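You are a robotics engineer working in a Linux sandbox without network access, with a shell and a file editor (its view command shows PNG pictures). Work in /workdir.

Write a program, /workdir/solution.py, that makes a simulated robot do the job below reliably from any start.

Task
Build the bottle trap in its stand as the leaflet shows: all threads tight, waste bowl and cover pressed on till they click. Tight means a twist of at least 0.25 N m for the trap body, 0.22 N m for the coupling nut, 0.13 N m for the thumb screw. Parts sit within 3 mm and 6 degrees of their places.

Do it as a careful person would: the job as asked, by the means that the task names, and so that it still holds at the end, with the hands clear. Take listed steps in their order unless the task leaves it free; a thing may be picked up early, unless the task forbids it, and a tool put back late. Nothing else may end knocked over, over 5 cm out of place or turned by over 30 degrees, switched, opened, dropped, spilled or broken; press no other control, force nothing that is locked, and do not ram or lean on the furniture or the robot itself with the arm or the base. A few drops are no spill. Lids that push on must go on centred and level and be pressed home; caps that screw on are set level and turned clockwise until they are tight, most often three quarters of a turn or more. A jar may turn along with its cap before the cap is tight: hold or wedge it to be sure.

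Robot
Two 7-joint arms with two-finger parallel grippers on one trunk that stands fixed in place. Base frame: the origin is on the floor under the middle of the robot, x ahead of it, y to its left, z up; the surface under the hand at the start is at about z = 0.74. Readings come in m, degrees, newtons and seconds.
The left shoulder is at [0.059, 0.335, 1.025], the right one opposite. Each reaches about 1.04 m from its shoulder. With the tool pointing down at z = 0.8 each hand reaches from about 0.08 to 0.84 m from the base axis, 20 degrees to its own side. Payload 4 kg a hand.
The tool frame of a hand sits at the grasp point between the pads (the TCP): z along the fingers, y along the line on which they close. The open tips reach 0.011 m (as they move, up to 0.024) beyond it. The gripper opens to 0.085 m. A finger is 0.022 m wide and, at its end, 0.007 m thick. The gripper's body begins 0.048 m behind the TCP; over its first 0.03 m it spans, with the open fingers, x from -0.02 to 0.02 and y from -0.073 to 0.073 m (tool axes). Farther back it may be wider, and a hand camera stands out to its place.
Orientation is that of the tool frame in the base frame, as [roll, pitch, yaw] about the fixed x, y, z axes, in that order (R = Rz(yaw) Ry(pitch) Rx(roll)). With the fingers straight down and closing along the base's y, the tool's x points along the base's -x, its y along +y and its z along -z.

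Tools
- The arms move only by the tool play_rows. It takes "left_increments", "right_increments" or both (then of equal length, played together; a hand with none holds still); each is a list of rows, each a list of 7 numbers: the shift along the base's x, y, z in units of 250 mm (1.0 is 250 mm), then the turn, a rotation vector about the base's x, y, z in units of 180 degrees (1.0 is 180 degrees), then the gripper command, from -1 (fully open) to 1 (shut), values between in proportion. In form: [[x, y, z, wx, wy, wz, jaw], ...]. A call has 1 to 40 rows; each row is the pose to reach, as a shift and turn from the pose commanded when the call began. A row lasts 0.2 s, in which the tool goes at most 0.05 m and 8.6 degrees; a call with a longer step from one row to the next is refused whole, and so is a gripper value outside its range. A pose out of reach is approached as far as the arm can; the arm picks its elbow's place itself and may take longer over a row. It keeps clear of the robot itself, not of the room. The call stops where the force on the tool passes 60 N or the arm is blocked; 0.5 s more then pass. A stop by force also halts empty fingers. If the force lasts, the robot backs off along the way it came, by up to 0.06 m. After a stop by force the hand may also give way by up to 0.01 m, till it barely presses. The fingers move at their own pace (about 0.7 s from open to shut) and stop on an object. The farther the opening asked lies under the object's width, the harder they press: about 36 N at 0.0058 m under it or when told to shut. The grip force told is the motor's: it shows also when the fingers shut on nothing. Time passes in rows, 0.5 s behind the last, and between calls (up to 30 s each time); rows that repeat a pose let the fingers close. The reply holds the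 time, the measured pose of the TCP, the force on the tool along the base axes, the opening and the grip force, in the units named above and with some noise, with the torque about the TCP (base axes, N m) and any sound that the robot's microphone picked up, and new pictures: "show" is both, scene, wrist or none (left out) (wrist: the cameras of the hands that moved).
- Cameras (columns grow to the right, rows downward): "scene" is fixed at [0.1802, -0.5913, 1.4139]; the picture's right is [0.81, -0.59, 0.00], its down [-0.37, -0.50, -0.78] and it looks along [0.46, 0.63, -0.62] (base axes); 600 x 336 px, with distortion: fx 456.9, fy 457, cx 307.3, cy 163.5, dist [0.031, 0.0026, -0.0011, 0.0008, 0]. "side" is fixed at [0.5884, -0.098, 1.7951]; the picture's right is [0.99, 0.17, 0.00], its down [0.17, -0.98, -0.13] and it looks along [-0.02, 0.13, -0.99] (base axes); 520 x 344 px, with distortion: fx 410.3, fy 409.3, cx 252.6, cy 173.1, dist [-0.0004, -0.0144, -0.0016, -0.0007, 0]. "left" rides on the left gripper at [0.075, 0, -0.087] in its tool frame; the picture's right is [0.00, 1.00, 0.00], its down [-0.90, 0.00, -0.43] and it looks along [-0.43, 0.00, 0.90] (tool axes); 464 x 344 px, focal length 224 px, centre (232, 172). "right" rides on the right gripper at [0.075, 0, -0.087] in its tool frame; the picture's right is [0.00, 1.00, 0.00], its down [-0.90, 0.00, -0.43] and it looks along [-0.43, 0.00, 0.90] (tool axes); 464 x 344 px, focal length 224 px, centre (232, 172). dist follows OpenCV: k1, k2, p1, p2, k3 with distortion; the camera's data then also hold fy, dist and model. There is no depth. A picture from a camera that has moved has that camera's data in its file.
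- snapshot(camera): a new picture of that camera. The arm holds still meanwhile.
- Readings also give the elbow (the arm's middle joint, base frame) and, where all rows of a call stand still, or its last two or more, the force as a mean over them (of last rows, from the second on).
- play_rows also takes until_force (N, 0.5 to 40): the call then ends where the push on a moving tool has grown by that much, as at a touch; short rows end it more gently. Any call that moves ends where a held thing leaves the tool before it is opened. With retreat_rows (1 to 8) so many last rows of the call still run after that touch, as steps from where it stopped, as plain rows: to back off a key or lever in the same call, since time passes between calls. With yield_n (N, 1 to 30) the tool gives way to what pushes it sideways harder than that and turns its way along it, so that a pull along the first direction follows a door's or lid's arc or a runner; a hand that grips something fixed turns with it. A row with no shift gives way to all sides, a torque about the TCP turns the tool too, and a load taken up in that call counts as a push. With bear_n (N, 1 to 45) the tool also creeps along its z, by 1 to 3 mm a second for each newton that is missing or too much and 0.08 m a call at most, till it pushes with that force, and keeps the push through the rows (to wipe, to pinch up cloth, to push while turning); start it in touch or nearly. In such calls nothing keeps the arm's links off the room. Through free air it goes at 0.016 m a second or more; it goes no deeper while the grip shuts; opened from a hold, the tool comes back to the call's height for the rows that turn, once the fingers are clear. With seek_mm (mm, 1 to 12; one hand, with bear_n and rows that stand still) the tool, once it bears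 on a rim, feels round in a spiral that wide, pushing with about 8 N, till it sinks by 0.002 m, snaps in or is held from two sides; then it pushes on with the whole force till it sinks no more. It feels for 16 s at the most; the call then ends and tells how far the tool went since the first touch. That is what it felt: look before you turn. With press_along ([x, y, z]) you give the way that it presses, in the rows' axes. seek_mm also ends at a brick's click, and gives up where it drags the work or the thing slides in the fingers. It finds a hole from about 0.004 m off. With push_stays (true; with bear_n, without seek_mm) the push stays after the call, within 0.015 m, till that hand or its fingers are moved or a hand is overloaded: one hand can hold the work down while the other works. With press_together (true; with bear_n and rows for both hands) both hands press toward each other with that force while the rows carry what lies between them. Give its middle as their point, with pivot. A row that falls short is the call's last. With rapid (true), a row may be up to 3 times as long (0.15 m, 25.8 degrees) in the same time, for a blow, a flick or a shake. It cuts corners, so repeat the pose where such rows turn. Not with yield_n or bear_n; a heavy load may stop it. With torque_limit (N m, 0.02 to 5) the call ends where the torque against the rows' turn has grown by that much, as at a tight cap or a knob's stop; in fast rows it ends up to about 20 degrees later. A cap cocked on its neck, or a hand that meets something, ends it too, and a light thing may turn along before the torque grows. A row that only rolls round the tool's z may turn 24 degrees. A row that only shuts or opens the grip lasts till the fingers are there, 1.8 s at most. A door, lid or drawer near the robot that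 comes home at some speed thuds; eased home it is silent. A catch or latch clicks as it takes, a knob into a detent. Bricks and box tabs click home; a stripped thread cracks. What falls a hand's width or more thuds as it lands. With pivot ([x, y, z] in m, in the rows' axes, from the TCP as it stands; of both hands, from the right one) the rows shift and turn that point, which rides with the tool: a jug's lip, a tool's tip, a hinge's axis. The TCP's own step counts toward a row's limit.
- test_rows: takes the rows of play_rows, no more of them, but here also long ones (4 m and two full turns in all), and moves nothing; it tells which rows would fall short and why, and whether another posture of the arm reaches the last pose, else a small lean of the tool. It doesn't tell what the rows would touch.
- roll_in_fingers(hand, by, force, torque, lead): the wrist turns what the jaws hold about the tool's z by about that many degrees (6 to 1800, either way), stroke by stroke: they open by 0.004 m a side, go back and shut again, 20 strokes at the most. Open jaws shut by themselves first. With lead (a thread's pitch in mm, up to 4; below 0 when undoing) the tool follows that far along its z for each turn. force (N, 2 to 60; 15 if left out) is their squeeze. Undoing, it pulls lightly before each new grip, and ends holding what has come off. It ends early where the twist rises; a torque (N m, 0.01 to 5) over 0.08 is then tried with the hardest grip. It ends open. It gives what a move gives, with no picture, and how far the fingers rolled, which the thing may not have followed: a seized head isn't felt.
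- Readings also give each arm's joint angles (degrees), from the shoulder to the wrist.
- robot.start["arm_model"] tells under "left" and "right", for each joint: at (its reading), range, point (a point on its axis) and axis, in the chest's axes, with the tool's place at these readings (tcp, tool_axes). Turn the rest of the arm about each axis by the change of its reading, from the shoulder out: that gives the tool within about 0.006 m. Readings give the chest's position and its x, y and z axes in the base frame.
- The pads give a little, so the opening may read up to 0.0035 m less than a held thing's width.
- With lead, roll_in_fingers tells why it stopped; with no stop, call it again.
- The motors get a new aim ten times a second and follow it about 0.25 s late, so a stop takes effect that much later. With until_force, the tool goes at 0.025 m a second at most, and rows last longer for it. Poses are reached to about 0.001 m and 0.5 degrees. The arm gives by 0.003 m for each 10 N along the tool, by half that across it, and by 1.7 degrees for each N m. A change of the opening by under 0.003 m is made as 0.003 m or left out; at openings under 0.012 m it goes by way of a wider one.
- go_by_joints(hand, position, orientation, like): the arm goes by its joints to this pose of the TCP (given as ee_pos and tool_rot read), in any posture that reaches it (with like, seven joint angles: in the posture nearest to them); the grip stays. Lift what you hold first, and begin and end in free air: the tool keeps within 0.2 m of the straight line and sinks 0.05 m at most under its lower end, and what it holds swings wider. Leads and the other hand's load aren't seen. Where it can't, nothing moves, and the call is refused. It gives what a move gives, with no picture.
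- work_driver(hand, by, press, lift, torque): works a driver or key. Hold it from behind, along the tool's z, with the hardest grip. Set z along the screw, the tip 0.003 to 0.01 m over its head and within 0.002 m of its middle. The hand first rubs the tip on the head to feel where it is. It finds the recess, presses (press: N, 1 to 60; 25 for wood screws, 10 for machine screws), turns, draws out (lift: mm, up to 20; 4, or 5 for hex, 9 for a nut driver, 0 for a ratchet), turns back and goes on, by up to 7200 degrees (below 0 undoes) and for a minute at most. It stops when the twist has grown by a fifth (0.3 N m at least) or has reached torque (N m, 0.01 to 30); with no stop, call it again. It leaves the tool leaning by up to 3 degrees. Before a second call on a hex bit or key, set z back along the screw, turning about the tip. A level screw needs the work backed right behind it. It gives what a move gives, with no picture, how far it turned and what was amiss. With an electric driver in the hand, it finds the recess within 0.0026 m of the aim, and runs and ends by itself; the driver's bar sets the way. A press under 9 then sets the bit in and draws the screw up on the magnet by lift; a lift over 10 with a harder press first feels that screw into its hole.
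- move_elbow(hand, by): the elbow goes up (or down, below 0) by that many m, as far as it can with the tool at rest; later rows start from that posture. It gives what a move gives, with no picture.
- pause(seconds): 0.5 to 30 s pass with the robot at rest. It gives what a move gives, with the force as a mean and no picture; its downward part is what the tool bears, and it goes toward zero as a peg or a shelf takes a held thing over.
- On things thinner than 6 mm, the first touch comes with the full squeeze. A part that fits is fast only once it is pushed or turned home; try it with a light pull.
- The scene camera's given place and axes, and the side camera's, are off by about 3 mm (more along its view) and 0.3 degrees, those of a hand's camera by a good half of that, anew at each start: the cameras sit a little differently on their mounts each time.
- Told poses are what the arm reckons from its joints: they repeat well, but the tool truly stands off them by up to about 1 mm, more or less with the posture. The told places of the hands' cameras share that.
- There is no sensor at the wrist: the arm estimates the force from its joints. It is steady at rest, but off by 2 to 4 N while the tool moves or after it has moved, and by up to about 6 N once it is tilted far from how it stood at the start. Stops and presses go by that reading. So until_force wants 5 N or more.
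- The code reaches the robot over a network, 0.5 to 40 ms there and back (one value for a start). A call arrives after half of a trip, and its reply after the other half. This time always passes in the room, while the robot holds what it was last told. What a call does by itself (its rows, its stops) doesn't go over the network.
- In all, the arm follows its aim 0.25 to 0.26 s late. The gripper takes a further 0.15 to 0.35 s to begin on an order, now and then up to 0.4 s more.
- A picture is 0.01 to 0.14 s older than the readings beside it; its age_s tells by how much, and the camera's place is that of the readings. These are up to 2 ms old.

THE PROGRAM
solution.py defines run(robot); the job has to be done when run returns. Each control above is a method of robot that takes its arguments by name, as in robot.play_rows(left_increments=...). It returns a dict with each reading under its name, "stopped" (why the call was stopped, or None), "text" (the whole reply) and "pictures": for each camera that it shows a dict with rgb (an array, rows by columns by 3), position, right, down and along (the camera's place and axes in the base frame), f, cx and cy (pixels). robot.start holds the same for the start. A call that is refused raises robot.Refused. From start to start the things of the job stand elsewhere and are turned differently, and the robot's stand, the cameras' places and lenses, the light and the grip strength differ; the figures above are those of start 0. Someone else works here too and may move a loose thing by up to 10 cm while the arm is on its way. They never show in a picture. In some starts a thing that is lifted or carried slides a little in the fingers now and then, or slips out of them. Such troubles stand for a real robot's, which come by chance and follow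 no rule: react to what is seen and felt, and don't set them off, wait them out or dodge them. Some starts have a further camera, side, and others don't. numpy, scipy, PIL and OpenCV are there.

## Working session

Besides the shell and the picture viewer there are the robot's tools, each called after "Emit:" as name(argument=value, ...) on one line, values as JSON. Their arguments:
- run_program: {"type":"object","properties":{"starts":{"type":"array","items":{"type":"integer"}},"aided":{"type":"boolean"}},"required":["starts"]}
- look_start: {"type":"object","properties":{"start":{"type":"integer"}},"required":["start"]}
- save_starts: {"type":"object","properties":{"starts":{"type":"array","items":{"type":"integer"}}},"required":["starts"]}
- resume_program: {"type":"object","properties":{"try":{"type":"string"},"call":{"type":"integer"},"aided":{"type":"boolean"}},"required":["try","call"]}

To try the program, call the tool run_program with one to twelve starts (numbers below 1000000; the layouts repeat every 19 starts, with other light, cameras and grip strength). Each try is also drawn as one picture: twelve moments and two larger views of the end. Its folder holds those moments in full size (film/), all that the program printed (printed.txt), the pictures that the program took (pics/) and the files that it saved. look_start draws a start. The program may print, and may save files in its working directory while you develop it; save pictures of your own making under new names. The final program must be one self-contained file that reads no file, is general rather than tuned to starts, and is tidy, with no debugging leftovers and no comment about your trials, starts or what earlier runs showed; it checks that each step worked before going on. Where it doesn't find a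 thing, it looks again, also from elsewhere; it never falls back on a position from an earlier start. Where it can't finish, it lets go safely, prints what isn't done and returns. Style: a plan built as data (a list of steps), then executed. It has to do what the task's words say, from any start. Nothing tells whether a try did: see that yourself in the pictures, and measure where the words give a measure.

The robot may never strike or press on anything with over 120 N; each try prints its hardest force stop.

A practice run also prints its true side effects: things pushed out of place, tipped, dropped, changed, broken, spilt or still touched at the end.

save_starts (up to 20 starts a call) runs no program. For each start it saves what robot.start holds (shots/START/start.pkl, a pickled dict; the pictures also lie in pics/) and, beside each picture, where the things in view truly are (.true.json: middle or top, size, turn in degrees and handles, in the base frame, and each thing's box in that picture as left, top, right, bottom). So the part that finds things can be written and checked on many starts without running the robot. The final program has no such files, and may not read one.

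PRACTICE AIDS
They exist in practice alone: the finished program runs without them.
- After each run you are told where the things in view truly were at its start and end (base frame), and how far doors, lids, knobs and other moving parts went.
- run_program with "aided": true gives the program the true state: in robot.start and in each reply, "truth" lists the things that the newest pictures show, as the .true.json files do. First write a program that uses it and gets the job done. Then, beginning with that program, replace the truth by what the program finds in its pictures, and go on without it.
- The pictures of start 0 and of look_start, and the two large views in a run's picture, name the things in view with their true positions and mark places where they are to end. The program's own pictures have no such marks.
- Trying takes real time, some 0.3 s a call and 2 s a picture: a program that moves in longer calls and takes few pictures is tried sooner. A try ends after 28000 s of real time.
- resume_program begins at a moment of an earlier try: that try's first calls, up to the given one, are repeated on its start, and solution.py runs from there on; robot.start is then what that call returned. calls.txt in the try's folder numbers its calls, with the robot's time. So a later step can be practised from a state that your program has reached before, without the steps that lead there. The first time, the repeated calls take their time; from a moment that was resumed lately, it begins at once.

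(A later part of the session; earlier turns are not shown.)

```bash
cd /workdir; cat src/d_vision.py src/e_scene.py
```

```text
# ---------------------------------------------------------------- pictures

BOARD_RGB = np.array([72.0, 88.0, 76.0])
# log(red/green), log(blue/green), their spread, and the range of log brightness, with the board at BOARD_RGB
COLOURS = {"board": (-0.18, -0.13, 0.07, 3.3, 4.62), "table": (-0.20, -0.17, 0.07, 4.8, 5.5),
           "wood": (0.30, -0.38, 0.12, 3.6, 5.4), "white": (0.04, 0.01, 0.08, 4.3, 5.9),
           "grey": (0.02, 0.04, 0.08, 3.4, 5.1), "steel": (0.03, 0.03, 0.08, 3.6, 5.9),
           "black": (0.0, -0.06, 0.16, 2.0, 3.95), "teal": (-0.80, 0.0, 0.30, 2.6, 5.0),
           "blue": (-0.24, 0.39, 0.20, 3.6, 5.4), "red": (0.85, -0.12, 0.25, 3.2, 5.2),
           "orange": (0.61, -0.65, 0.20, 3.4, 5.2), "yellow": (0.17, -0.80, 0.21, 3.6, 5.4),
           "brass": (0.27, -0.93, 0.26, 3.0, 5.4)}
KINDRED = ({"white", "grey", "steel", "black"}, {"yellow", "brass"})
DIRECTIONS = 8


def kin_of(colour):
    """The colours that a picture does not tell from this one."""
    return next((group for group in KINDRED if colour in group), {colour})


class View:
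    """A hand camera's picture with the camera's pose; the hand in it is masked out."""

    def __init__(self, picture, tool, opening, mount, tint=None):
        axes = Rotation.from_matrix(np.transpose([picture[key] for key in ("right", "down", "along")])).as_matrix()
        self.told, self.tool, self.opening = frame(axes, picture["position"]), tool, opening
        self.focal, self.centre = picture["f"], np.array([picture["cx"], picture["cy"]]) - 0.5
        self.raw = cv2.GaussianBlur(np.asarray(picture["rgb"], np.float32), (0, 0), 0.6)
        self.size = np.array(self.raw.shape[1::-1])
        self.set_mount(mount)
        self.tint = self.board_colour() if tint is None else tint
        self.image, self.shares = np.float32(self.raw * BOARD_RGB / self.tint), {}

    def set_mount(self, mount):
        self.camera = self.told @ mount
        self.eye = self.camera[:3, 3]
        hand = np.zeros(self.raw.shape[:2], np.uint8)
        for box in hand_boxes(self.opening)[:15]:
            corners = self.project(apply(self.tool, list(itertools.product(*zip(box.low, box.high)))))
            cv2.fillConvexPoly(hand, cv2.convexHull(np.round(corners).astype(np.int32)), 1)
        self.free = cv2.dilate(hand, np.ones((5, 5), np.uint8)) == 0
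        self.free[:3], self.free[-3:], self.free[:, :3], self.free[:, -3:] = False, False, False, False

    def move(self, offset):
        """Corrects where the hand stood when the picture was taken."""
        self.told, self.tool, self.camera = (shift(*offset) @ pose for pose in (self.told, self.tool, self.camera))
        self.eye = self.camera[:3, 3]

    def board_colour(self):
        """The darker green in the picture."""
        red, green, blue = np.moveaxis(self.raw, -1, 0)
        greenish = self.free & (green > 1.04 * red) & (green > 1.06 * blue) & (green > 30)
        pixels = self.raw[greenish] if greenish.any() else BOARD_RGB[None]
        return np.median(pixels[pixels[:, 1] <= np.median(pixels[:, 1])], 0)

    def project(self, points):
        local = (points - self.eye) @ self.camera[:3, :3]
        return local[..., :2] / np.maximum(local[..., 2:], 0.005) * self.focal + self.centre

    def pixels(self, uv):
        cols, rows = np.moveaxis(np.clip(uv + 0.5, 0, self.size - 1).astype(int), -1, 0)
        return rows, cols

    def sees(self, points):
        return self.free[self.pixels(self.project(points))]

    @cached_property
    def likeness(self):
        """For each colour, how much each pixel looks like it."""
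        red, green, blue = np.moveaxis(np.log(self.image + 8), -1, 0)
        level, likeness = (red + green + blue) / 3, {}
        for name, (warm, cool, spread, darkest, brightest) in COLOURS.items():
            misfit = (((red - green - warm) ** 2 + (blue - green - cool) ** 2) / spread ** 2
                      + (level - np.clip(level, darkest, brightest)) ** 2 / 0.12 ** 2)
            likeness[name] = 1 / (1 + misfit / 2) ** 2
        return likeness

    def share(self, colour):
        """For each pixel, how surely it has this colour rather than an unrelated one."""
        if colour not in self.shares:
            kin = kin_of(colour) - {colour}
            best = np.max([likeness for name, likeness in self.likeness.items() if name not in kin], 0)
            self.shares[colour] = (self.likeness[colour] / (best + 0.01)) ** 2
        return self.shares[colour]

    @cached_property
    def edge_maps(self):
        """For each direction across an edge, how clear an edge there is at each pixel."""
        smooth = np.log(cv2.GaussianBlur(self.image, (0, 0), 0.5) + 25)
        across, down = (cv2.Sobel(smooth, -1, dx, 1 - dx) / 8 for dx in (1, 0))
        total = np.linalg.norm(np.hypot(across, down), axis=2) + 1e-6
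        maps = []
        for angle in np.arange(DIRECTIONS) * np.pi / DIRECTIONS:
            slope = np.linalg.norm(across * np.cos(angle) + down * np.sin(angle), axis=2)
            maps.append(slope ** 2 / (slope ** 2 + 0.055 ** 2) * (slope / total) ** 4)
        return np.array(maps, np.float32)

    def hidden(self, points, others):
        hidden = np.zeros(len(points), bool)
        for shape, pose in others:
            back = inverse(pose)
            hidden |= shape.hides(apply(back, points), apply(back, self.eye))
        return hidden

    def shown(self, item, pose, others=()):
        """The share of the item that is in the picture and not hidden."""
        points = apply(pose, item.shape.samples[::2])
        return np.mean(self.sees(points) & ~self.hidden(points, others))

    def outline(self, shape, pose, others=(), pixels=2.5):
        """The shape's edge points and tangents (in its frame) that the camera can see."""
        eye = apply(inverse(pose), self.eye)
        spacing = pixels * np.linalg.norm(eye - shape.middle) / self.focal
        points, tangents = shape.visible_edges(eye, spacing)
        seen = ~self.hidden(apply(pose, points), others)
        return points[seen], tangents[seen]

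    def across(self, points, tangents):
        """Pixels of edge points and the unit normals of the edges in the picture."""
        uv = self.project(points)
        along = unit(self.project(points + 1e-4 * tangents) - uv)
        return uv, along[:, ::-1] * [-1, 1]

    def measure(self, pose, outline, radius):
        """Finds the picture's edges near an outline: world points, pixel gradients, offsets and weights."""
        points = apply(pose, outline[0])
        uv, normal = self.across(points, outline[1] @ pose[:3, :3].T)
        steps = np.arange(-radius - 1, radius + 1.01, 0.25)
        profile = 0
        for side in (-1, 0, 1):
            at = np.float32(uv[:, None] + steps[:, None] * normal[:, None] + side * (normal[:, ::-1] * [1, -1])[:, None])
            profile = profile + cv2.remap(self.image, at[..., 0], at[..., 1], cv2.INTER_CUBIC) / 3
        slope, steps = np.linalg.norm(profile[:, 4:] - profile[:, :-4], axis=2), steps[3:-3]
        before, here, after = slope[:, :-2], slope[:, 1:-1], slope[:, 2:]
        merit = (here >= after) * (here > before) * np.minimum(here, 30) * np.exp(-(steps / radius) ** 2)
        best = np.arange(len(uv)), merit.argmax(1)
        offset = steps[best[1]] + 0.125 * (before - after)[best] / np.minimum((before - 2 * here + after)[best], -1e-6)
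        weight = np.clip((here[best] - 4) / 15, 0, 1) * (merit[best] > 0) / (1 + (offset / (0.4 * radius)) ** 2) ** 2
        gradient = np.stack([np.sum((self.project(points + 1e-5 * axis) - uv) * normal, 1) / 1e-5
                             for axis in np.eye(3)], 1)
        return points, gradient, np.where(weight > 0, offset, 0), weight * self.free[self.pixels(uv)]

    def edge_layers(self, normal):
        return np.round(np.arctan2(normal[:, 1], normal[:, 0]) * DIRECTIONS / np.pi).astype(int) % DIRECTIONS

    def clarity(self, shape, pose, others=(), moves=np.zeros((1, 3))):
        """How many clear edges of the picture lie on those of the shape at the pose, after each move."""
        points, tangents = self.outline(shape, pose, others)
        points = apply(pose, points)
        layers = self.edge_layers(self.across(points, tangents @ pose[:3, :3].T)[1])
        at = self.pixels(self.project(points + moves[:, None]))
        return np.sum(self.edge_maps[(layers, *at)] * self.free[at], 1)

    def agreement(self, item, pose, others=(), moves=np.zeros((1, 3))):
        """How well edges and colours bear out the item at the pose, after each move, and how much of it shows."""
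        points, tangents = self.outline(item.shape, pose, pixels=4)
        points, body = apply(pose, points), apply(pose, item.shape.samples)
        uv, normal = self.across(points, tangents @ pose[:3, :3].T)
        facing = self.edge_layers(normal)
        distance = np.linalg.norm(apply(pose, item.shape.middle) - self.eye)
        sideways = np.c_[normal, 0 * facing] @ self.camera[:3, :3].T * 3.5 * distance / self.focal
        beside = np.concatenate([points + sideways, points - sideways])
        behind = beside + unit(beside - self.eye) * 2 * item.shape.reach
        beside = beside[~self.hidden(behind, [(item.shape, pose)])]
        means, shown = [], 1.0
        for samples, layer in ((points, None), (body, self.share(item.colour)), (beside, self.share(item.colour))):
            rows, cols = self.pixels(self.project(samples + moves[:, None]))
            seen = self.free[rows, cols] & ~self.hidden(samples, others)
            values = self.edge_maps[facing, rows, cols] if layer is None else layer[rows, cols]
            means.append(np.sum(values * seen, 1) / (seen.sum(1) + 1))
            shown = np.minimum(shown, seen.sum(1) / (len(samples) + 1))
        return np.sqrt(np.maximum(means[0] * (means[1] - means[2]), 0)), shown


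# ---------------------------------------------------------------- fitting shapes to pictures

def twist_rows(points, gradient, centre, axes):
    """How a shift and a turn about the centre, in these axes, move edge points across their edges."""
    return np.hstack([gradient @ axes, np.cross(points - centre, gradient) @ axes])


def twisted(pose, twist, centre, axes=np.eye(3)):
    rot = Rotation.from_rotvec(axes @ twist[3:]).as_matrix()
    return shift(*(axes @ twist[:3])) @ turned_about(pose, centre, rot)


def variances(slack):
    """Variances from a slack: three shifts in mm and three turns in degrees."""
    return (np.array(slack) * np.repeat([MM, np.pi / 180], 3)) ** 2


def fit(shape, pose, views, slack, others=(), radius=4.0, axes=np.eye(3), centre=None):
    """Moves a shape, within its slack, until its edges lie on those in the pictures."""
    centre = apply(pose, shape.middle) if centre is None else centre
    prior, twist, found = 1 / variances(slack), np.zeros(6), pose
    for step in range(9):
        if step in (0, 4):
            outlines = [view.outline(shape, found, others) for view in views]
        matrix, vector = np.diag(prior), -prior * twist
        for view, outline in zip(views, outlines):
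            if len(outline[0]):
                points, gradient, offset, weight = view.measure(found, outline, max(1.5, radius * 0.72 ** step))
                rows = twist_rows(points, gradient, centre + axes @ twist[:3], axes)
                depth = np.r_[0.008 * (centre - view.eye) @ axes, 0, 0, 0]
                doubt = np.diag(variances((0.2, 0.2, 0.2, 0.4, 0.4, 0.1))) + np.outer(depth, depth)
                weighted = np.linalg.solve(np.eye(6) + (rows.T * weight) @ rows @ doubt, rows.T * weight)
                matrix, vector = matrix + weighted @ rows, vector + weighted @ offset
        twist = twist + np.linalg.solve(matrix, vector)
        found = twisted(pose, twist, centre, axes)
    return found


def level_moves(reach, step):
    steps = np.arange(-reach, reach + step / 2, step)
    return np.array([(x, y, 0) for x in steps for y in steps])


def clearest(things, views, reach, others=()):
    """The level shift, within the reach, that puts the edges of these shapes and poses on the clearest ones seen."""
    moves = level_moves(reach, reach / 10)
    scores = sum(view.clarity(*thing, [*others, *(rest for rest in things if rest is not thing)], moves)
                 for thing in things for view in views)
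    return shift(*moves[scores.argmax()])


def rough_mount(views, landmarks):
    """The shift of a camera across its tool with which views at several headings agree best on the landmarks."""
    moves, side = level_moves(16 * MM, MM), 33
    maps = np.reshape([[view.clarity(*landmark, moves=moves) for view in views] for landmark in landmarks],
                      (len(landmarks), len(views), side, side))

    def clarity(offset):
        cells = [(view.tool[:2, :3] @ offset) / MM for view in views]
        return sum(sum(ndimage.shift(seen, by, order=1) for seen, by in zip(row, cells)).max() for row in maps)

    to_camera = views[0].told[:3, :3].T @ views[0].tool[:3, :3]
    return shift(*to_camera @ max(level_moves(9 * MM, MM), key=clarity))


def calibrate(views, landmarks, mount):
    """Finds how a camera sits on its mount, and where the landmarks are, from views at several headings."""
    for view in views:
        view.set_mount(mount)
    poses = [clearest([landmark], views, 10 * MM) @ landmark[1] for landmark in landmarks]
    prior = 1 / np.concatenate([variances((2, 2, 2, 0.2, 0.2, 0.2))] + [variances((20, 20, 0.2, 0.03, 0.03, 3))] * len(poses))
    state = np.r_[mount[:3, 3], np.radians(rotation_vector(mount[:3, :3])), np.zeros(6 * len(poses))]
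    for step in range(10):
        if step in (0, 5):
            outlines = [[view.outline(shape, pose, pixels=4) for (shape, _), pose in zip(landmarks, poses)]
                        for view in views]
        matrix, vector = np.diag(prior), -prior * state
        for view, sights in zip(views, outlines):
            square, column = np.zeros_like(matrix), np.zeros_like(vector)
            for i, (pose, outline) in enumerate(zip(poses, sights)):
                points, gradient, offset, weight = view.measure(pose, outline, max(1.5, 4 * 0.8 ** step))
                rows = np.zeros((len(points), len(prior)))
                rows[:, :6] = -twist_rows(points, gradient, view.eye, view.camera[:3, :3])
                rows[:, 6 * i + 6:6 * i + 12] = twist_rows(points, gradient, pose[:3, 3], np.eye(3))
                square, column = square + (rows.T * weight) @ rows, column + rows.T @ (weight * offset)
            own = square[:, :6] @ np.linalg.inv(square[:6, :6] + np.diag(1 / variances((0.3, 0.3, 0.3, 0.04, 0.04, 0.04))))
            matrix, vector = matrix + square - own @ square[:6], vector + column - own @ column[:6]
        change = np.linalg.solve(matrix, vector)
        state += change
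        mount = mount @ twisted(np.eye(4), change[:6], np.zeros(3))
        poses = [twisted(pose, change[6 * i + 6:6 * i + 12], pose[:3, 3]) for i, pose in enumerate(poses)]
< truncated lines 266-268 >
... for (shape, _), pose in zip(landmarks, poses)]
# ---------------------------------------------------------------- finding things

CELL = 2 * MM
CONVINCING, UPSIDE_DOWN_DOUBT, LEANING_DOUBT = 0.36, 0.13, 0.03
LEVEL, ASKEW = (6, 6, 0.5, 0.3, 0.3, 12), (6, 6, 5, 10, 10, 12)


def evidence(views, colour, points):
    """From -0.5 to 0.5, how well the views agree that there is something of this colour at each point."""
    total, count = 0.0, 0.5
    for view in views:
        at = view.pixels(view.project(points))
        total, count = total + (view.share(colour)[at] - 0.5) * view.free[at], count + view.free[at]
    return np.float32(total / count)


def footprint(points, cell):
    """A filter that answers to the ground covered by the points, with other colours round it."""
    half = int(np.linalg.norm(points[:, :2], axis=1).max() / cell) + 7
    covered = np.zeros((2 * half + 1,) * 2, np.uint8)
    covered[tuple(np.round(points[:, :2] / cell).astype(int).T + half)] = 1
    covered = cv2.morphologyEx(covered, cv2.MORPH_CLOSE, np.ones((3, 3), np.uint8))
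    distance = ndimage.distance_transform_edt(~ndimage.binary_fill_holes(covered))
    border = (distance > 2) & (distance < 7)
    return np.float32(covered / covered.sum() - 0.6 * border / border.sum())


def likely_poses(item, rest, views, ground, count, step=12, apart=0.03):
    """The poses on the ground, a grid of points, at which the item's colour fills its footprint best."""
    rest = shift(*-apply(rest, item.shape.middle)[:2]) @ rest
    cloud = apply(rest, item.shape.cloud)
    found = evidence(views, item.colour, ground + EZ * np.median(cloud[:, 2]))
    yaws = np.arange(0, (item.period if abs(rest[2, 2]) > 0.99 else 360) or 1, step)
    cell = ground[1, 0, 0] - ground[0, 0, 0]
    answers = np.array([cv2.filter2D(found, -1, footprint(cloud @ turn(EZ, yaw).T, cell)) for yaw in yaws])
    best, poses = answers.max(0), []
    for _ in range(count):
        at = np.unravel_index(best.argmax(), best.shape)
        if best[at] < 0.4 * answers.max():
            break
        poses.append(frame(turn(EZ, yaws[answers[:, at[0], at[1]].argmax()]), ground[at]) @ rest)
        best[np.linalg.norm(ground - ground[at], axis=2) < apart] = -1
    return poses


def best_views(views, item, pose, others=(), count=4):
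    """The views that show most of the item, and largest."""
    shown = [view.shown(item, pose, others) for view in views]
    worth = [share ** 2 / np.linalg.norm(view.eye - pose[:3, 3]) for view, share in zip(views, shown)]
    return [views[i] for i in np.argsort(worth)[::-1][:count] if shown[i] > 0.2]


def agreement(item, pose, views, others=(), moves=np.zeros((1, 3))):
    """From 0 to 1, how well the views bear out the item at the pose, after each of the moves."""
    total, weight = np.zeros(len(moves)), 0.05
    for view in views:
        score, shown = view.agreement(item, pose, others, moves)
        total, weight = total + score * shown, weight + shown
    return total / weight


def track(item, pose, views, others=(), reach=8 * MM, slack=LEVEL):
    """Looks for the item on the level near a pose; returns how convincing the find is, and its pose."""
    views = best_views(views, item, pose, others)
    moves = level_moves(reach, CELL)
    pose = shift(*moves[agreement(item, pose, views, others, moves).argmax()]) @ pose
    pose = fit(item.shape, pose, views, slack, others)
    return agreement(item, pose, views, others)[0], pose


def ground_grid(centre, half_size, cell=CELL):
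    x, y = (np.arange(middle - half, middle + half, cell) for middle, half in zip(centre[:2], half_size))
    return np.stack(np.broadcast_arrays(x[:, None], y, centre[2]), -1)


def find_slab(item, views, ground, load=()):
    """Finds the board or the stand, with its load, whichever way round it lies; returns the score and the pose."""
    poses = [frame(turn(EZ, wrap(heading(pose[:3, 0]), 180) + extra), pose[:3, 3])
             for pose in likely_poses(item, np.eye(4), views, ground, 4 if load else 1, step=3, apart=0.1)
             for extra in range(0, int(item.period), 180)]
    return max((track(item, pose, views, [(shape, pose @ place) for shape, place in load], 24 * MM, (8, 8, 1, 0.1, 0.1, 3))
                for pose in poses), key=lambda find: find[0])


def is_upright(pose):
    return pose[2, 2] > 0.75


def keyed(pose, views, others=()):
    """The cup's pose, turned about its axis to where the views show the edges of its hexagon foot."""
    barrel, foot = (Shape(solid) for solid in CUP.shape.solids)
    turns, scores = [frame(turn(EZ, spin)) for spin in np.arange(CUP.period)], 0
    for view in views:
        centred = fit(barrel, pose, [view], (2, 2, 0.3, 0.3, 0.3, 0.3), others)
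        scores += np.array([view.clarity(foot, centred @ spin, [(barrel, centred), *others])[0] for spin in turns])
    return pose @ turns[ndimage.gaussian_filter1d(scores, 2, mode="wrap").argmax()]


def shared_out(items, finds):
    """The finds, best first, led by those that give each item a spot of its own with the best scores in all."""
    finds, spots, best = sorted(finds, key=lambda find: -find[0]), [], {}
    for find in finds:
        _, pose, item, _ = find
        middle = apply(pose, item.shape.middle)[:2]
        spot = next((i for i, other in enumerate(spots) if np.linalg.norm(other - middle) < 20 * MM), len(spots))
        spots += [middle] * (spot == len(spots))
        best.setdefault((items.index(item), spot), find)
    table = np.zeros((len(items), len(spots)))
    for at, find in best.items():
        table[at] = max(find[0] - CONVINCING, 0)
    chosen = [best[at] for at in zip(*optimize.linear_sum_assignment(-table)) if table[at]]
    return sorted(chosen, key=lambda find: -find[0]) + finds


class Scene:
    """Where the board, the stand and the parts are, and which parts are built in."""

    def __init__(self, board, stand):
        self.board, self.stand = board, stand
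        self.poses, self.scores, self.built, self.fallen, self.reliefs = {}, {}, [], set(), {}
        self.grid = ground_grid(board[:3, 3], (0.45, 0.6))
        self.backdrop = np.zeros(self.grid.shape[:2])

    def floor(self, points):
        """The height of the table, the board or the stand's plate under each point."""
        height = np.full(np.shape(points)[:-1], self.board[2, 3] - BOARD_THICKNESS)
        for item, pose in ((BOARD, self.board), (STAND, self.stand)):
            slab = item.shape.solids[0]
            over = np.all(np.abs(apply(inverse(pose), points)[..., :2]) < slab.high[:2], -1)
            height = np.where(over, pose[2, 3] + slab.high[2], height)
        return height

    def clearance(self, item, pose):
        """How far the item at this pose is above the floor, or a ring above the rails; below 0 if it is sunk in."""
        points = apply(pose, item.shape.cloud)
        on_rails = FIXTURES.contains(apply(inverse(self.board), points) * (1, 1, 0) + EZ * RAIL_HEIGHT / 2)
        return np.min(points[:, 2] - self.floor(points) - RAIL_HEIGHT * on_rails * item.is_ring)

    def cells(self, points):
        index = np.round((points[..., :2] - self.grid[0, 0, :2]) / CELL).astype(int)
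        return tuple(np.moveaxis(np.clip(index, 0, np.array(self.grid.shape[:2]) - 1), -1, 0))

    def others(self, *without):
        return [(item.shape, pose) for item, pose in self.poses.items() if item not in without]

    def move_tower(self, stand):
        """Moves the stand on the level, with all that is built in it."""
        stand = frame(turn(EZ, heading(stand[:3, 0])), (*stand[:2, 3], self.stand[2, 3]))
        for item in self.built:
            self.poses[item] = stand @ inverse(self.stand) @ self.poses[item]
        self.stand = stand

    def on_tower(self, pose):
        """Whether something at this pose is in the stand or over it."""
        offset = pose[:3, 3] - self.stand[:3, 3]
        return bool(np.linalg.norm(offset[:2]) < 25 * MM and offset[2] > 15 * MM)

    def relief(self, *without):
        key = [pose.tobytes() for pose in (self.stand, *(pose for _, pose in self.others(*without)))]
        if self.reliefs.get(without, [None])[0] != key:
            self.reliefs = {**dict(list(self.reliefs.items())[-1:]), without: (key, Relief(self, without))}
        return self.reliefs[without][1]

    def top(self):
        """The height of the highest part."""
        return max([apply(pose, shape.cloud)[:, 2].max() for shape, pose in self.others()] + [self.board[2, 3] + 0.04])

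    def clashes(self, item, pose):
        """Whether the item at this pose would share its room with another loose part."""
        inner = apply(pose, item.shape.samples)
        for other, place in self.poses.items():
            local = apply(inverse(place), inner)
            inside = np.all((local > other.shape.cloud.min(0)) & (local < other.shape.cloud.max(0)), 1)
            if other is not item and inside.mean() > 0.3:
                return True
        return False

    def leaning(self, item, pose, views):
        """The best find near a pose for a part that has fallen and may lean on something, or lie on it."""
        views, others, options = best_views(views, item, pose), self.others(), []
        moves = np.array(list(itertools.product(range(-12, 13, 3), range(-12, 13, 3), (0, 4, 8)))) * MM
        for tilt, side in [(0, 0), *itertools.product((10, 22, 36, 52), range(0, 360, 40))]:
            tilted = turned_about(pose, apply(pose, item.shape.middle), turn(turn(EZ, side)[:, 0], tilt))
            points = apply(tilted, item.shape.cloud)
            tilted = shift(z=self.floor(points).min() - points[:, 2].min()) @ tilted
            tried = moves if tilt else np.concatenate([moves + EZ * height * MM for height in range(0, 60, 12)])
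            scores = agreement(item, tilted, views, others, tried)
            options.append((scores.max(), shift(*tried[scores.argmax()]) @ tilted))
        best = sorted(options, key=lambda option: -option[0])[:3]
        return max((track(item, pose, views, others, 2 * MM, ASKEW) for _, pose in best), key=lambda find: find[0])

    def spun(self, item, pose, views):
        """The pose, turned about the item's own axis to where the views bear it out best."""
        others = self.others()
        views = best_views(views, item, pose, others, 6)
        if item is CUP:
            return keyed(pose, views, others)
        return max((pose @ frame(turn(EZ, spin)) for spin in range(0, 360, 10)),
                   key=lambda option: agreement(item, option, views, others)[0] + 10 * min(self.clearance(item, option), 0))

    def search(self, items, views, margin=0.12):
        """Searches the board, and the table within the margin of it, for the items; returns those not found."""
        corners = apply(self.board, [(x, y, 0) for x in (-1, 1) for y in (-1, 1)] * np.r_[BOARD_HALF_SIZE, 0])
        ground = ground_grid(self.board[:3, 3], np.ptp(corners, axis=0) / 2 + margin)
        ground[..., 2] = self.floor(ground)
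        for item in items:
            self.poses.pop(item, None)
        finds = []
        for item in items:
            rivals, own = sum(other.colour in kin_of(item.colour) for other in PARTS), []
            for rest in item.rests:
                slack = ASKEW if item is BODY and abs(rest[2, 2]) < 0.99 else LEVEL
                for pose in likely_poses(item, rest, views, ground, rivals + 3):
                    if not self.clashes(item, pose):
                        score, pose = track(item, pose, views, self.others(), slack=slack)
                        afloat = abs(self.clearance(item, pose)) > 4 * MM
                        own.append((score - 2 * LEANING_DOUBT * afloat, pose, item, slack))
            own.sort(key=lambda find: -find[0])
            if own and own[0][0] < max(0.9 * self.scores.get(item, 0), CONVINCING):
                leaning = [self.leaning(item, find[1], views) for find in own[:3]]
                own += [(score - LEANING_DOUBT, pose, item, ASKEW) for score, pose in leaning]
            finds += [(score - UPSIDE_DOWN_DOUBT * (item not in self.fallen and pose[2, 2] < -0.9), pose, *rest)
                      for score, pose, *rest in own]
        for score, pose, item, slack in shared_out(items, finds):
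            least = max(CONVINCING, 0.7 * self.scores.get(item, 0))
            if score > least and item not in self.poses and not self.clashes(item, pose):
                if item.period:
                    slack = slack[:5] + (0.3,) if item is CUP else slack
                    score, pose = track(item, self.spun(item, pose, views), views, self.others(), slack=slack)
                afloat = self.clearance(item, pose)
                self.poses[item] = shift(z=-afloat * (afloat < 2.5 * MM)) @ pose
                self.scores.setdefault(item, score)
        return [item for item in items if item not in self.poses]

    def map_backdrop(self, views):
        """Takes whatever hides the table behind the board for a slope like that of the propped leaflet."""
        table = self.grid - EZ * BOARD_THICKNESS
        bare = np.zeros(table.shape[:2], np.float32)
        for view in views:
            at = view.pixels(view.project(table))
            bare = np.maximum(bare, (view.share("table") + view.share("board"))[at] * view.free[at])
        for shape, pose in self.others():
            bare[self.cells(apply(pose, shape.cloud))] = 1
        hidden = cv2.morphologyEx(np.uint8(bare < 0.5), cv2.MORPH_OPEN, np.ones((12, 12), np.uint8))
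        behind = apply(inverse(self.board), table)[..., 0] * np.sign(self.board[0, 0]) - BOARD_HALF_SIZE[0]
        self.backdrop = hidden * (behind > 0) * (table[..., 2] + np.minimum(0.01 + 1.6 * behind, 0.26))


class Relief:
    """The heights of all that stands on the table, widened by a few margins."""

    MARGINS = (12 * MM, 8 * MM, 4 * MM)

    def __init__(self, scene, without=()):
        self.cells = scene.cells
        heights = np.float32(np.maximum(scene.floor(scene.grid), scene.backdrop))
        for shape, pose in [(FIXTURES, scene.board), (STAND.shape, scene.stand)] + scene.others(*without):
            points = apply(pose, shape.cloud)
            np.maximum.at(heights, self.cells(points), points[:, 2])
        discs = [cv2.getStructuringElement(cv2.MORPH_ELLIPSE, (2 * round(m / CELL) + 1,) * 2) for m in self.MARGINS]
        self.heights = [cv2.dilate(heights, disc) for disc in discs]

    def room(self, points):
        """The widest margin with which the points can be lowered to where they are, or 0."""
        at, height = self.cells(points), points[:, 2]
        for margin, heights in zip(self.MARGINS, self.heights):
            if np.all(height - np.minimum(height - height.min(), margin) / 2 > heights[at] + 0.1 * MM):
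                return margin
        return 0.0

    def lack(self, points):
        """How far the points have to rise to be well clear."""
        return np.max(self.heights[0][self.cells(points)] - points[:, 2]) + self.MARGINS[0]
```

```bash
cd /workdir; cat src/f_arm.py; sed -n 1,200p src/g_job.py
```

```text
# ---------------------------------------------------------------- arms

class Trouble(Exception):
    """Something did not go as planned; the step may be tried again."""


class Arm:
    """One arm: its readings, a model of its reach with the elbow up, and its moves."""

    ROLL_LIMIT, BEND_RANGE = 150.0, (28.0, 112.0)

    def __init__(self, robot, side):
        self.robot, self.side = robot, side
        start, model = robot.start, robot.start["arm_model"][side]
        chest = frame(np.transpose(start["chest axes"]), start["chest position"])
        joints = apply(chest, [model["point"][i] for i in (1, 3, 5)] + [model["tcp"]])
        self.shoulder, self.outward = joints[0], np.sign(joints[0][1])
        self.upper, self.fore, self.hand = np.linalg.norm(np.diff(joints, axis=0), axis=1)
        self.longest = self.upper + self.fore - 8 * MM
        self.roll_sign = np.sign(np.dot(model["axis"][6], model["tool_axes"][2]))
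        self.correction, self.mount, self.tint = np.zeros(3), np.eye(4), None
        self.held, self.in_hand, self.held_width, self.clicked = None, None, 0.0, False
        self.read(start)
        self.aim, self.opening = self.pose, FULL_OPENING

    def read(self, reply):
        value = {key[len(self.side) + 1:]: np.array(v) for key, v in reply.items() if key.startswith(self.side)}
        rot = Rotation.from_euler("xyz", value["tool_rot"], degrees=True).as_matrix()
        self.pose = frame(rot, value["ee_pos"] + self.correction)
        self.force, self.torque, self.joints = value["force"], value["ft_torque"], value["joint angles"]
        self.width, self.squeeze, self.elbow = float(value["width"]), float(value["grasp_force"]), value["elbow"]
        heard = " ".join(line for line in reply.get("text", "").splitlines() if line.startswith("heard"))
        self.clicked |= "snap" in heard or "click" in heard
        self.reply = reply

    def correct(self, offset):
        """Takes it that the hand truly stands this far from where it was thought to."""
        self.correction = self.correction + offset
        self.pose, self.aim = shift(*offset) @ self.pose, shift(*offset) @ self.aim

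    def rest(self):
        self.read(self.robot.pause(seconds=0.5))

    def look(self):
        self.rest()
        picture = self.robot.snapshot(camera=self.side)["pictures"][self.side]
        picture = {**picture, "position": picture["position"] + self.correction}
        return View(picture, self.pose, self.width, self.mount, self.tint)

    @property
    def load(self):
        """The pose of the held part."""
        return self.pose @ self.in_hand

    def cloud(self):
        """Points on the hand and on what it holds, in the tool's frame."""
        held = [apply(self.in_hand, self.held.shape.cloud[::3])] if self.held else []
        return np.concatenate([hand_cloud(self.held_width if self.held else self.opening), *held])

    def posture(self, pose):
        """Distance from shoulder to wrist, and the wrist's bend and roll, at this pose."""
        axis = pose[:3, 2]
        span = pose[:3, 3] - self.hand * axis - self.shoulder
        stretch, along = np.linalg.norm(span), unit(span)
        foot = min((self.upper ** 2 - self.fore ** 2 + stretch ** 2) / (2 * stretch), self.upper)
        forearm = span - foot * along - np.sqrt(self.upper ** 2 - foot ** 2) * unit(EZ - along[2] * along)
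        return stretch, angle_between(forearm, axis), -heading(forearm @ pose[:3, :2])

    def effort(self, pose):
        """How awkward the pose is for this arm; infinite if it is out of reach."""
        stretch, bend, roll = self.posture(pose)
        if not (0.36 < stretch <= self.longest and abs(roll) < self.ROLL_LIMIT
                and self.BEND_RANGE[0] < bend < self.BEND_RANGE[1]):
            return np.inf
        return (roll / 120) ** 4 + 3 * stretch + 12 * max(0.0, stretch - self.longest + 0.05)

    def rolled(self, pose, roll):
        """The pose, brought within reach and with the wrist rolled this far from its middle."""
        pose = self.leaned(pose)
        return pose @ frame(turn(EZ, roll - self.posture(pose)[2]))

    def leaned(self, pose, pivot=None):
        """The pose, leaned about the pivot by as little as brings it within reach."""
        pivot = pose[:3, 3] if pivot is None else pivot
        hinge = unit(np.cross(pivot - self.shoulder, EZ))
        for _ in range(40):
            excess = self.posture(pose)[0] - self.longest
            if excess <= 0:
                break
            pose = turned_about(pose, pivot, turn(hinge, np.degrees(excess / self.hand) + 0.02))
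        return pose

    def rows(self, start, poses):
        jaw, spin = 1 - 2 * self.opening / FULL_OPENING, np.zeros(3)
        for pose in poses:
            short = rotation_vector(pose[:3, :3] @ start[:3, :3].T)
            spin = min(short, short - 360 * unit(short), key=lambda option: np.linalg.norm(option - spin))
            yield [*((pose[:3, 3] - start[:3, 3]) / 0.25).tolist(), *(spin / 180).tolist(), float(jaw)]

    def play(self, poses, **options):
        """Goes through the poses, one a row; returns why it stopped early, or None."""
        for first in range(0, len(poses), 36):
            batch = poses[first:first + 36]
            self.read(self.robot.play_rows(**{self.side + "_increments": list(self.rows(self.aim, batch))}, **options))
            stopped = self.reply["stopped"]
            self.aim = self.pose if stopped else batch[-1]
            if stopped:
                return stopped
        return None

    def follow(self, poses):
        """Goes through the poses in free air and checks that the hand arrives with what it holds."""
        while poses:
            batch, poses = poses[:15], poses[15:]
            stopped = self.play(batch)
            if stopped and "left the tool" in stopped and not self.held:
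                nearest = np.argmin([np.dot(gap(self.pose, pose), (200, 1)) for pose in batch])
                poses = self.line(self.aim, batch[nearest]) + batch[nearest + 1:] + poses
                continue
            distance, angle = gap(self.pose, self.aim)
            if distance > 1.5 * MM or angle > 1:
                self.aim = self.pose
            if stopped or distance > 10 * MM or angle > 3:
                raise Trouble(f"the {self.side} hand did not arrive ({stopped or 'it fell short'})")
            if len(batch) > 4:
                self.raise_elbow()

    def raise_elbow(self):
        """Rolling the wrist swings the elbow aside; this brings it back up."""
        along = unit(self.pose[:3, 3] - self.hand * self.pose[:3, 2] - self.shoulder)
        if angle_between(np.cross(along, self.elbow - self.shoulder), np.cross(along, EZ)) > 18:
            self.read(self.robot.move_elbow(hand=self.side, by=0.25))

    def unwind(self):
        """Turns a shoulder back that has spun round on the way; the hand has to be in free air."""
        if abs(self.joints[0]) > 110:
            angles = Rotation.from_matrix(self.aim[:3, :3]).as_euler("xyz", degrees=True)
            self.read(self.robot.go_by_joints(hand=self.side, position=(self.aim[:3, 3] - self.correction).tolist(),
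                                              orientation=angles.tolist(), like=[0, 20, 0, 90, 0, 70, self.joints[6]]))
            self.aim = self.pose

    def line(self, start, end, step=0.04):
        distance, angle = gap(start, end)
        count = int(np.ceil(max(distance / step, angle / 8, 1)))
        return [blend(start, end, (i + 1) / count) for i in range(count)]

    def swing(self, start, end):
        """A straight path on which the wrist rolls the way that keeps it off its stop."""
        now = self.roll_sign * self.joints[6]
        first, last = now + wrap(self.posture(start)[2] - now), self.posture(end)[2]
        level = start.copy()
        level[:3, 3] = end[:3, 3]
        hinge = np.cross(start[:3, 2], end[:3, 2])
        level[:3, :3] = turn(unit(hinge), angle_between(start[:3, 2], end[:3, 2])) @ start[:3, :3]
        count, path = int(max(gap(start, level)[0] / 0.04, (gap(start, level)[1] + abs(last - first)) / 7.5)) + 1, []
        for share in np.arange(1, count) / count:
            pose = self.leaned(blend(start, level, share))
            path.append(pose @ frame(turn(EZ, first + share * (last - first) - self.posture(pose)[2])))
        return [pose for a, b in zip([start] + path, path + [end]) for pose in self.line(a, b, 0.048)]

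    def move(self, goal, step=0.04):
        self.follow(self.line(self.aim, goal, step))

    def settle(self, goal):
        """Goes to a pose near by and corrects what is left by the readings."""
        self.move(goal)
        tried = 0.0
        for _ in range(6):
            distance, angle = gap(self.pose, goal)
            tried += distance / 2
            if distance < 0.35 * MM and angle < 0.25 or tried > 4 * MM:
                break
            self.aim = blend(goal, self.pose, 0.5)
            self.play([goal])

    def feel(self, goal, force=7.0, step=2.5 * MM):
        """Goes slowly toward the goal; returns whether it met something on the way."""
        stopped = self.play(self.line(self.aim, goal, step), until_force=force)
        if stopped and "left the tool" in stopped:
            if self.held:
                raise Trouble(f"the {self.held.name} has left the fingers")
            return self.feel(goal, force, step)
        return bool(stopped)

    def roll(self, degrees, step, **options):
        """Rolls the tool round its own axis; returns why it stopped early, or None."""
        angles = np.linspace(0, degrees, int(np.ceil(abs(degrees) / step)) + 1)[1:]
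        return self.play([self.aim @ frame(turn(EZ, angle)) for angle in angles], **options)

    def rise(self, height, step=0.04):
        self.move(self.leaned(shift(z=height) @ self.aim), step)

    def set_opening(self, opening):
        self.opening = float(np.clip(opening, 0, FULL_OPENING))
        return self.play([self.aim])

    def grip(self, item, width):
        self.set_opening(0)
        self.held_width = width
        if abs(self.width - width) > 4 * MM:
            raise Trouble(f"the fingers missed the {item.name}")

    def holds(self):
        return self.held is not None and abs(self.width - self.held_width) < 4.5 * MM
# ---------------------------------------------------------------- handling

FITTING_PITCHES = (0, 3, -3, 6, -6, 9, -9, 13, -13, 18, -18, 25, -25)
RAISING_PITCHES = (40, -40, 50, -50, 60, -60, 70, -70)
CARRYING_PITCHES = (90, -90, 75, -75, 105, -105, 60, -60, 120, -120, 45, -45)
CAMERA_DIP = -0.5        # the camera's side of the hand may not point down more than this beside the tower
SPINS = np.arange(0, 360, 15)
SLIDES = np.array(list(itertools.product(range(-6, 7), (-1.5, 0, 1.5), range(-4, 15))))  # mm along and across the pads, and down
SLIDE_DOUBTS = 0.004 * (np.sum(SLIDES[:, :2] ** 2, 1) + np.abs(SLIDES[:, 2]) + np.minimum(SLIDES[:, 2], 0) ** 2)
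NUDGES = [np.eye(4)] + [shift(*size * MM * turn(EZ, side)[:, 0]) for size, step in ((1, 90), (2, 45))
                        for side in range(0, 360, step)]
KEY_NUDGES = [frame(turn(EZ, spin)) for spin in (3, -3, 7, -7)]


class TowerMoved(Trouble):
    """The stand is not where it was last seen."""


@dataclass(frozen=True)
class Way:
    """How a part can be taken to a goal, and how awkward that is."""

    cost: float
    hand: Arm
    grasp: Grasp
    goal: np.ndarray


class Handler:
    """Both arms and what they know: looking, travelling, picking up and putting down."""

    def __init__(self, robot):
        self.hands = [Arm(robot, side) for side in ("left", "right")]
        self.scene, self.last_seen, self.used_grips = None, {}, []

    # -- getting about

    def above(self, hand, pose, relief, ceiling):
        """The pose, moved up or down so that the hand and its load just pass over everything."""
        for _ in range(2):
            points = apply(pose, hand.cloud())
            pose = hand.leaned(shift(z=max(ceiling - points[:, 2].min(), relief.lack(points))) @ pose)
        return pose

    def travel(self, hand, goal, down=True):
        """Goes up, across to above the goal and, unless told not to, straight to it."""
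        relief, ceiling = self.scene.relief(), self.scene.top() + 20 * MM
        start, end = (self.above(hand, pose, relief, ceiling) for pose in (hand.aim, goal))
        start = start if start[2, 3] > hand.aim[2, 3] else hand.aim
        end = end if end[2, 3] > goal[2, 3] or not down else hand.leaned(goal)
        path = [max(pose, self.above(hand, pose, relief, ceiling), key=lambda option: option[2, 3])
                for pose in hand.swing(start, end)]
        path = [hand.aim, start, *path] + [hand.leaned(goal)] * down
        hand.follow([pose for a, b in zip(path, path[1:]) if max(gap(a, b)) > 1e-4 for pose in hand.line(a, b, 0.048)])

    def park(self, hand):
        spot = np.array([0.43, 0.54 * hand.outward, 1.09])
        if np.linalg.norm(hand.aim[:3, 3] - spot) > 0.02:
            self.travel(hand, hand.rolled(frame(DOWN, spot), np.clip(hand.posture(hand.aim)[2], -100, 100)))
        hand.unwind()

    def other(self, hand):
        return self.hands[hand is self.hands[0]]

    # -- looking

    def look_round(self, hand, point):
        """Takes pictures to four sides from high above a point."""
        self.park(self.other(hand))
        pose = frame(DOWN, (point[0], point[1], max(self.scene.board[2, 3] + 0.21, self.scene.top() + 0.04)))
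        views = []
        for roll in np.array([135, 45, -45, -135]) * np.copysign(1, hand.posture(hand.aim)[2]):
            self.travel(hand, hand.rolled(pose, roll))
            views.append(hand.look())
        return views

    def find_board(self):
        """Finds the board and the stand from high up; returns each hand's pictures."""
        views = {hand: [] for hand in self.hands}
        level = TABLE_HEIGHT + BOARD_THICKNESS
        for x, y, yaw in ((0.54, 0.2, 0), (0.46, 0.28, 25), (0.6, 0.2, 180)):
            for hand in self.hands:
                goal = frame(tool_rotation(yaw * hand.outward), (x, y * hand.outward, level + 0.36))
                hand.follow(hand.swing(hand.aim, hand.leaned(goal)))
                views[hand].append(hand.look())
            seen = sum(views.values(), [])
            board_score, board = find_slab(BOARD, seen, ground_grid((0.6, 0, level), (0.4, 0.6), 5 * MM))
            stand_score, stand = find_slab(STAND, seen, ground_grid(board[:3, 3], (0.25, 0.4), 4 * MM))
            if board_score > 0.3 and stand_score > 0.5:
                board[2, 3] = stand[2, 3] = level
                self.scene = Scene(board, stand)
                self.scene.poses[PIPE] = stand
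                return views
        raise Trouble("the board and the stand are not to be seen")

    def survey(self):
        """Finds everything, and on the way how each camera sits and how high each hand truly is."""
        views, found = self.find_board(), {}
        for hand in self.hands:
            views[hand] += self.look_round(hand, self.scene.board[:3, 3] + 0.19 * hand.outward * EY)
            hand.tint = np.median([view.tint for view in views[hand]], 0)
            landmarks = [(FIXTURES, self.scene.board), (STAND.shape, self.scene.stand)]
            hand.mount = hand.mount @ rough_mount(views[hand], landmarks)
            for _ in range(2):
                hand.mount, landmarks = calibrate(views[hand], landmarks, hand.mount)
            found[hand] = [pose for _, pose in landmarks]
        board, stand = (blend(*pair, 0.5) for pair in zip(*found.values()))
        for hand in self.hands:
            offset = (stand - found[hand][1])[:3, 3] * (1, 1, 0)
            hand.correct(offset)
            for view in views[hand]:
                view.move(offset)
        self.scene, seen = Scene(board, stand), sum(views.values(), [])
        missing = self.scene.search(PARTS, seen)
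        self.scene.map_backdrop(seen)
        if missing:
            self.search(missing)
        for hand in self.hands[::-1]:
            self.feel_board(hand, views[hand][-1])

    def feel_board(self, hand, view):
        """Touches a bare spot of the board, which tells the height of the finger tips."""
        hand.opening = 0.03
        relief, level = self.scene.relief(), self.scene.board[2, 3] + tip_reach(hand.opening)
        spots = self.spots(self.scene.board[:3, 3] + 0.15 * hand.outward * EY)
        poses = (frame(tool_rotation(yaw), (*spot[:2], level + MM)) for spot in spots for yaw in (90, -90, 0, 180))
        pose = next((pose for pose in poses
                     if hand.effort(pose) < 3 and relief.room(apply(pose, hand.cloud())) > 10 * MM), None)
        if pose is None:
            raise Trouble("there is no bare spot on the board")
        self.park(self.other(hand))
        self.travel(hand, shift(z=0.02) @ pose)
        if not hand.feel(shift(z=-0.015) @ pose, 6, 1.5 * MM) or abs(hand.pose[2, 3] - level) > 8 * MM:
            raise Trouble("the board is not where it was seen")
        error = hand.pose[2, 3] - level
        hand.correct(-error * EZ)
        hand.mount = inverse(view.told) @ shift(z=error) @ view.told @ hand.mount
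        hand.rise(0.03)

    def search(self, items):
        """Looks for parts: round where they were last, then over the whole board and beside it."""
        middle = self.scene.board[:3, 3]
        self.last_seen.update({item: self.scene.poses[item] for item in items if item in self.scene.poses})
        points = [self.last_seen[item][:3, 3] for item in items if item in self.last_seen][:1]
        points += [middle + (x, y * side, 0) for x, y in ((0, 0.19), (0.06, 0.33)) for side in (1, -1)]
        views = []
        for point in points:
            views += self.look_round(min(self.hands, key=lambda hand: np.linalg.norm(hand.shoulder - point)), point)
            items = self.scene.search(items, views, margin=0.2)
            if not items:
                return
        raise Trouble("not to be seen: " + ", ".join(item.name for item in items))

    def confirm(self, view, item, neighbours=True):
        """Checks that the part, and those round it, are still where they were, as far as a new picture shows them."""
        scene, lost = self.scene, []
        for part, pose in scene.poses.items():
            near = neighbours and part not in scene.built and np.linalg.norm((pose - scene.poses[item])[:3, 3]) < 0.2
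            others = scene.others(part)
            if (near or part is item) and view.shown(part, pose, others) > (0.3 if part is item else 0.8):
                score, found = track(part, pose, [view], others, 6 * MM, (6, 6, 0.5, 0.3, 0.3, 0.3 if part is CUP else 3))
                if score < 0.62 * scene.scores[part]:
                    lost.append(part)
                elif part is item:
                    scene.poses[item] = found
        if lost:
            self.search(lost)
            for part in lost:
                scene.scores[part] *= 0.85 if gap(scene.poses[part], self.last_seen[part])[0] < 4 * MM else 1
            raise Trouble("moved: " + ", ".join(part.name for part in lost))

    # -- choosing a grip

    def spots(self, near):
        """Points all over the board, the nearest first."""
        spots = apply(self.scene.board, ground_grid((0, 0, 0), BOARD_HALF_SIZE - 0.035, 0.0275).reshape(-1, 3))
        return sorted(spots, key=lambda spot: np.linalg.norm(spot - near))

    def ring_grasps(self, ring, pose, anyhow):
        """Ways to hold the ring at this pose: for fitting it, or just anyhow."""
        slopes = [(spin, angle_between(pose[:3, :3] @ turn(EZ, spin)[:, 1], EZ) - 90) for spin in SPINS]
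        if anyhow:
            return [replace(wall_pinch(ring, ring.height / 2 - depth * MM, spin, pitch, side, slope + lean),
                            cost=0.05 * abs(pitch) + 0.05 * abs(lean) + 0.03 * abs(slope) - 0.7 * depth)
                    for spin, slope in slopes for side in (1, -1) for depth in (1.5, 4)
                    for pitch, lean in itertools.product((0, 20, -20, 40, -40), (0, 20, -20))]
        slopes = [(spin, abs(slope)) for spin, slope in slopes if abs(slope) < 22]
        if ring.soft:
            grip = max(ring.grip - 0.6 * sum(part is ring for part, _, _ in self.used_grips), 0.7) * MM
            return [replace(wall_pinch(ring, grip, spin, pitch, side), cost=0.4 * abs(pitch) + 0.1 * slope)
                    for pitch in FITTING_PITCHES[:9] for spin, slope in slopes for side in (1, -1)]
        to_rails = heading(pose[:3, 1]) - heading(self.scene.board[:3, 0])
        return [replace(clasp(ring.width * MM, ring.grip * MM, spin, pitch),
                        cost=0.15 * abs(pitch) + 0.1 * slope + 6 * (abs(wrap(to_rails + spin, 180)) > 38))
                for pitch in FITTING_PITCHES for spin, slope in slopes]

    def grasps(self, item, pose, anyhow=False):
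        """Ways to hold the part at this pose with the fingers closing on the level: for fitting it, or just anyhow."""
        if item.is_ring:
            return self.ring_grasps(item, pose, anyhow)
```

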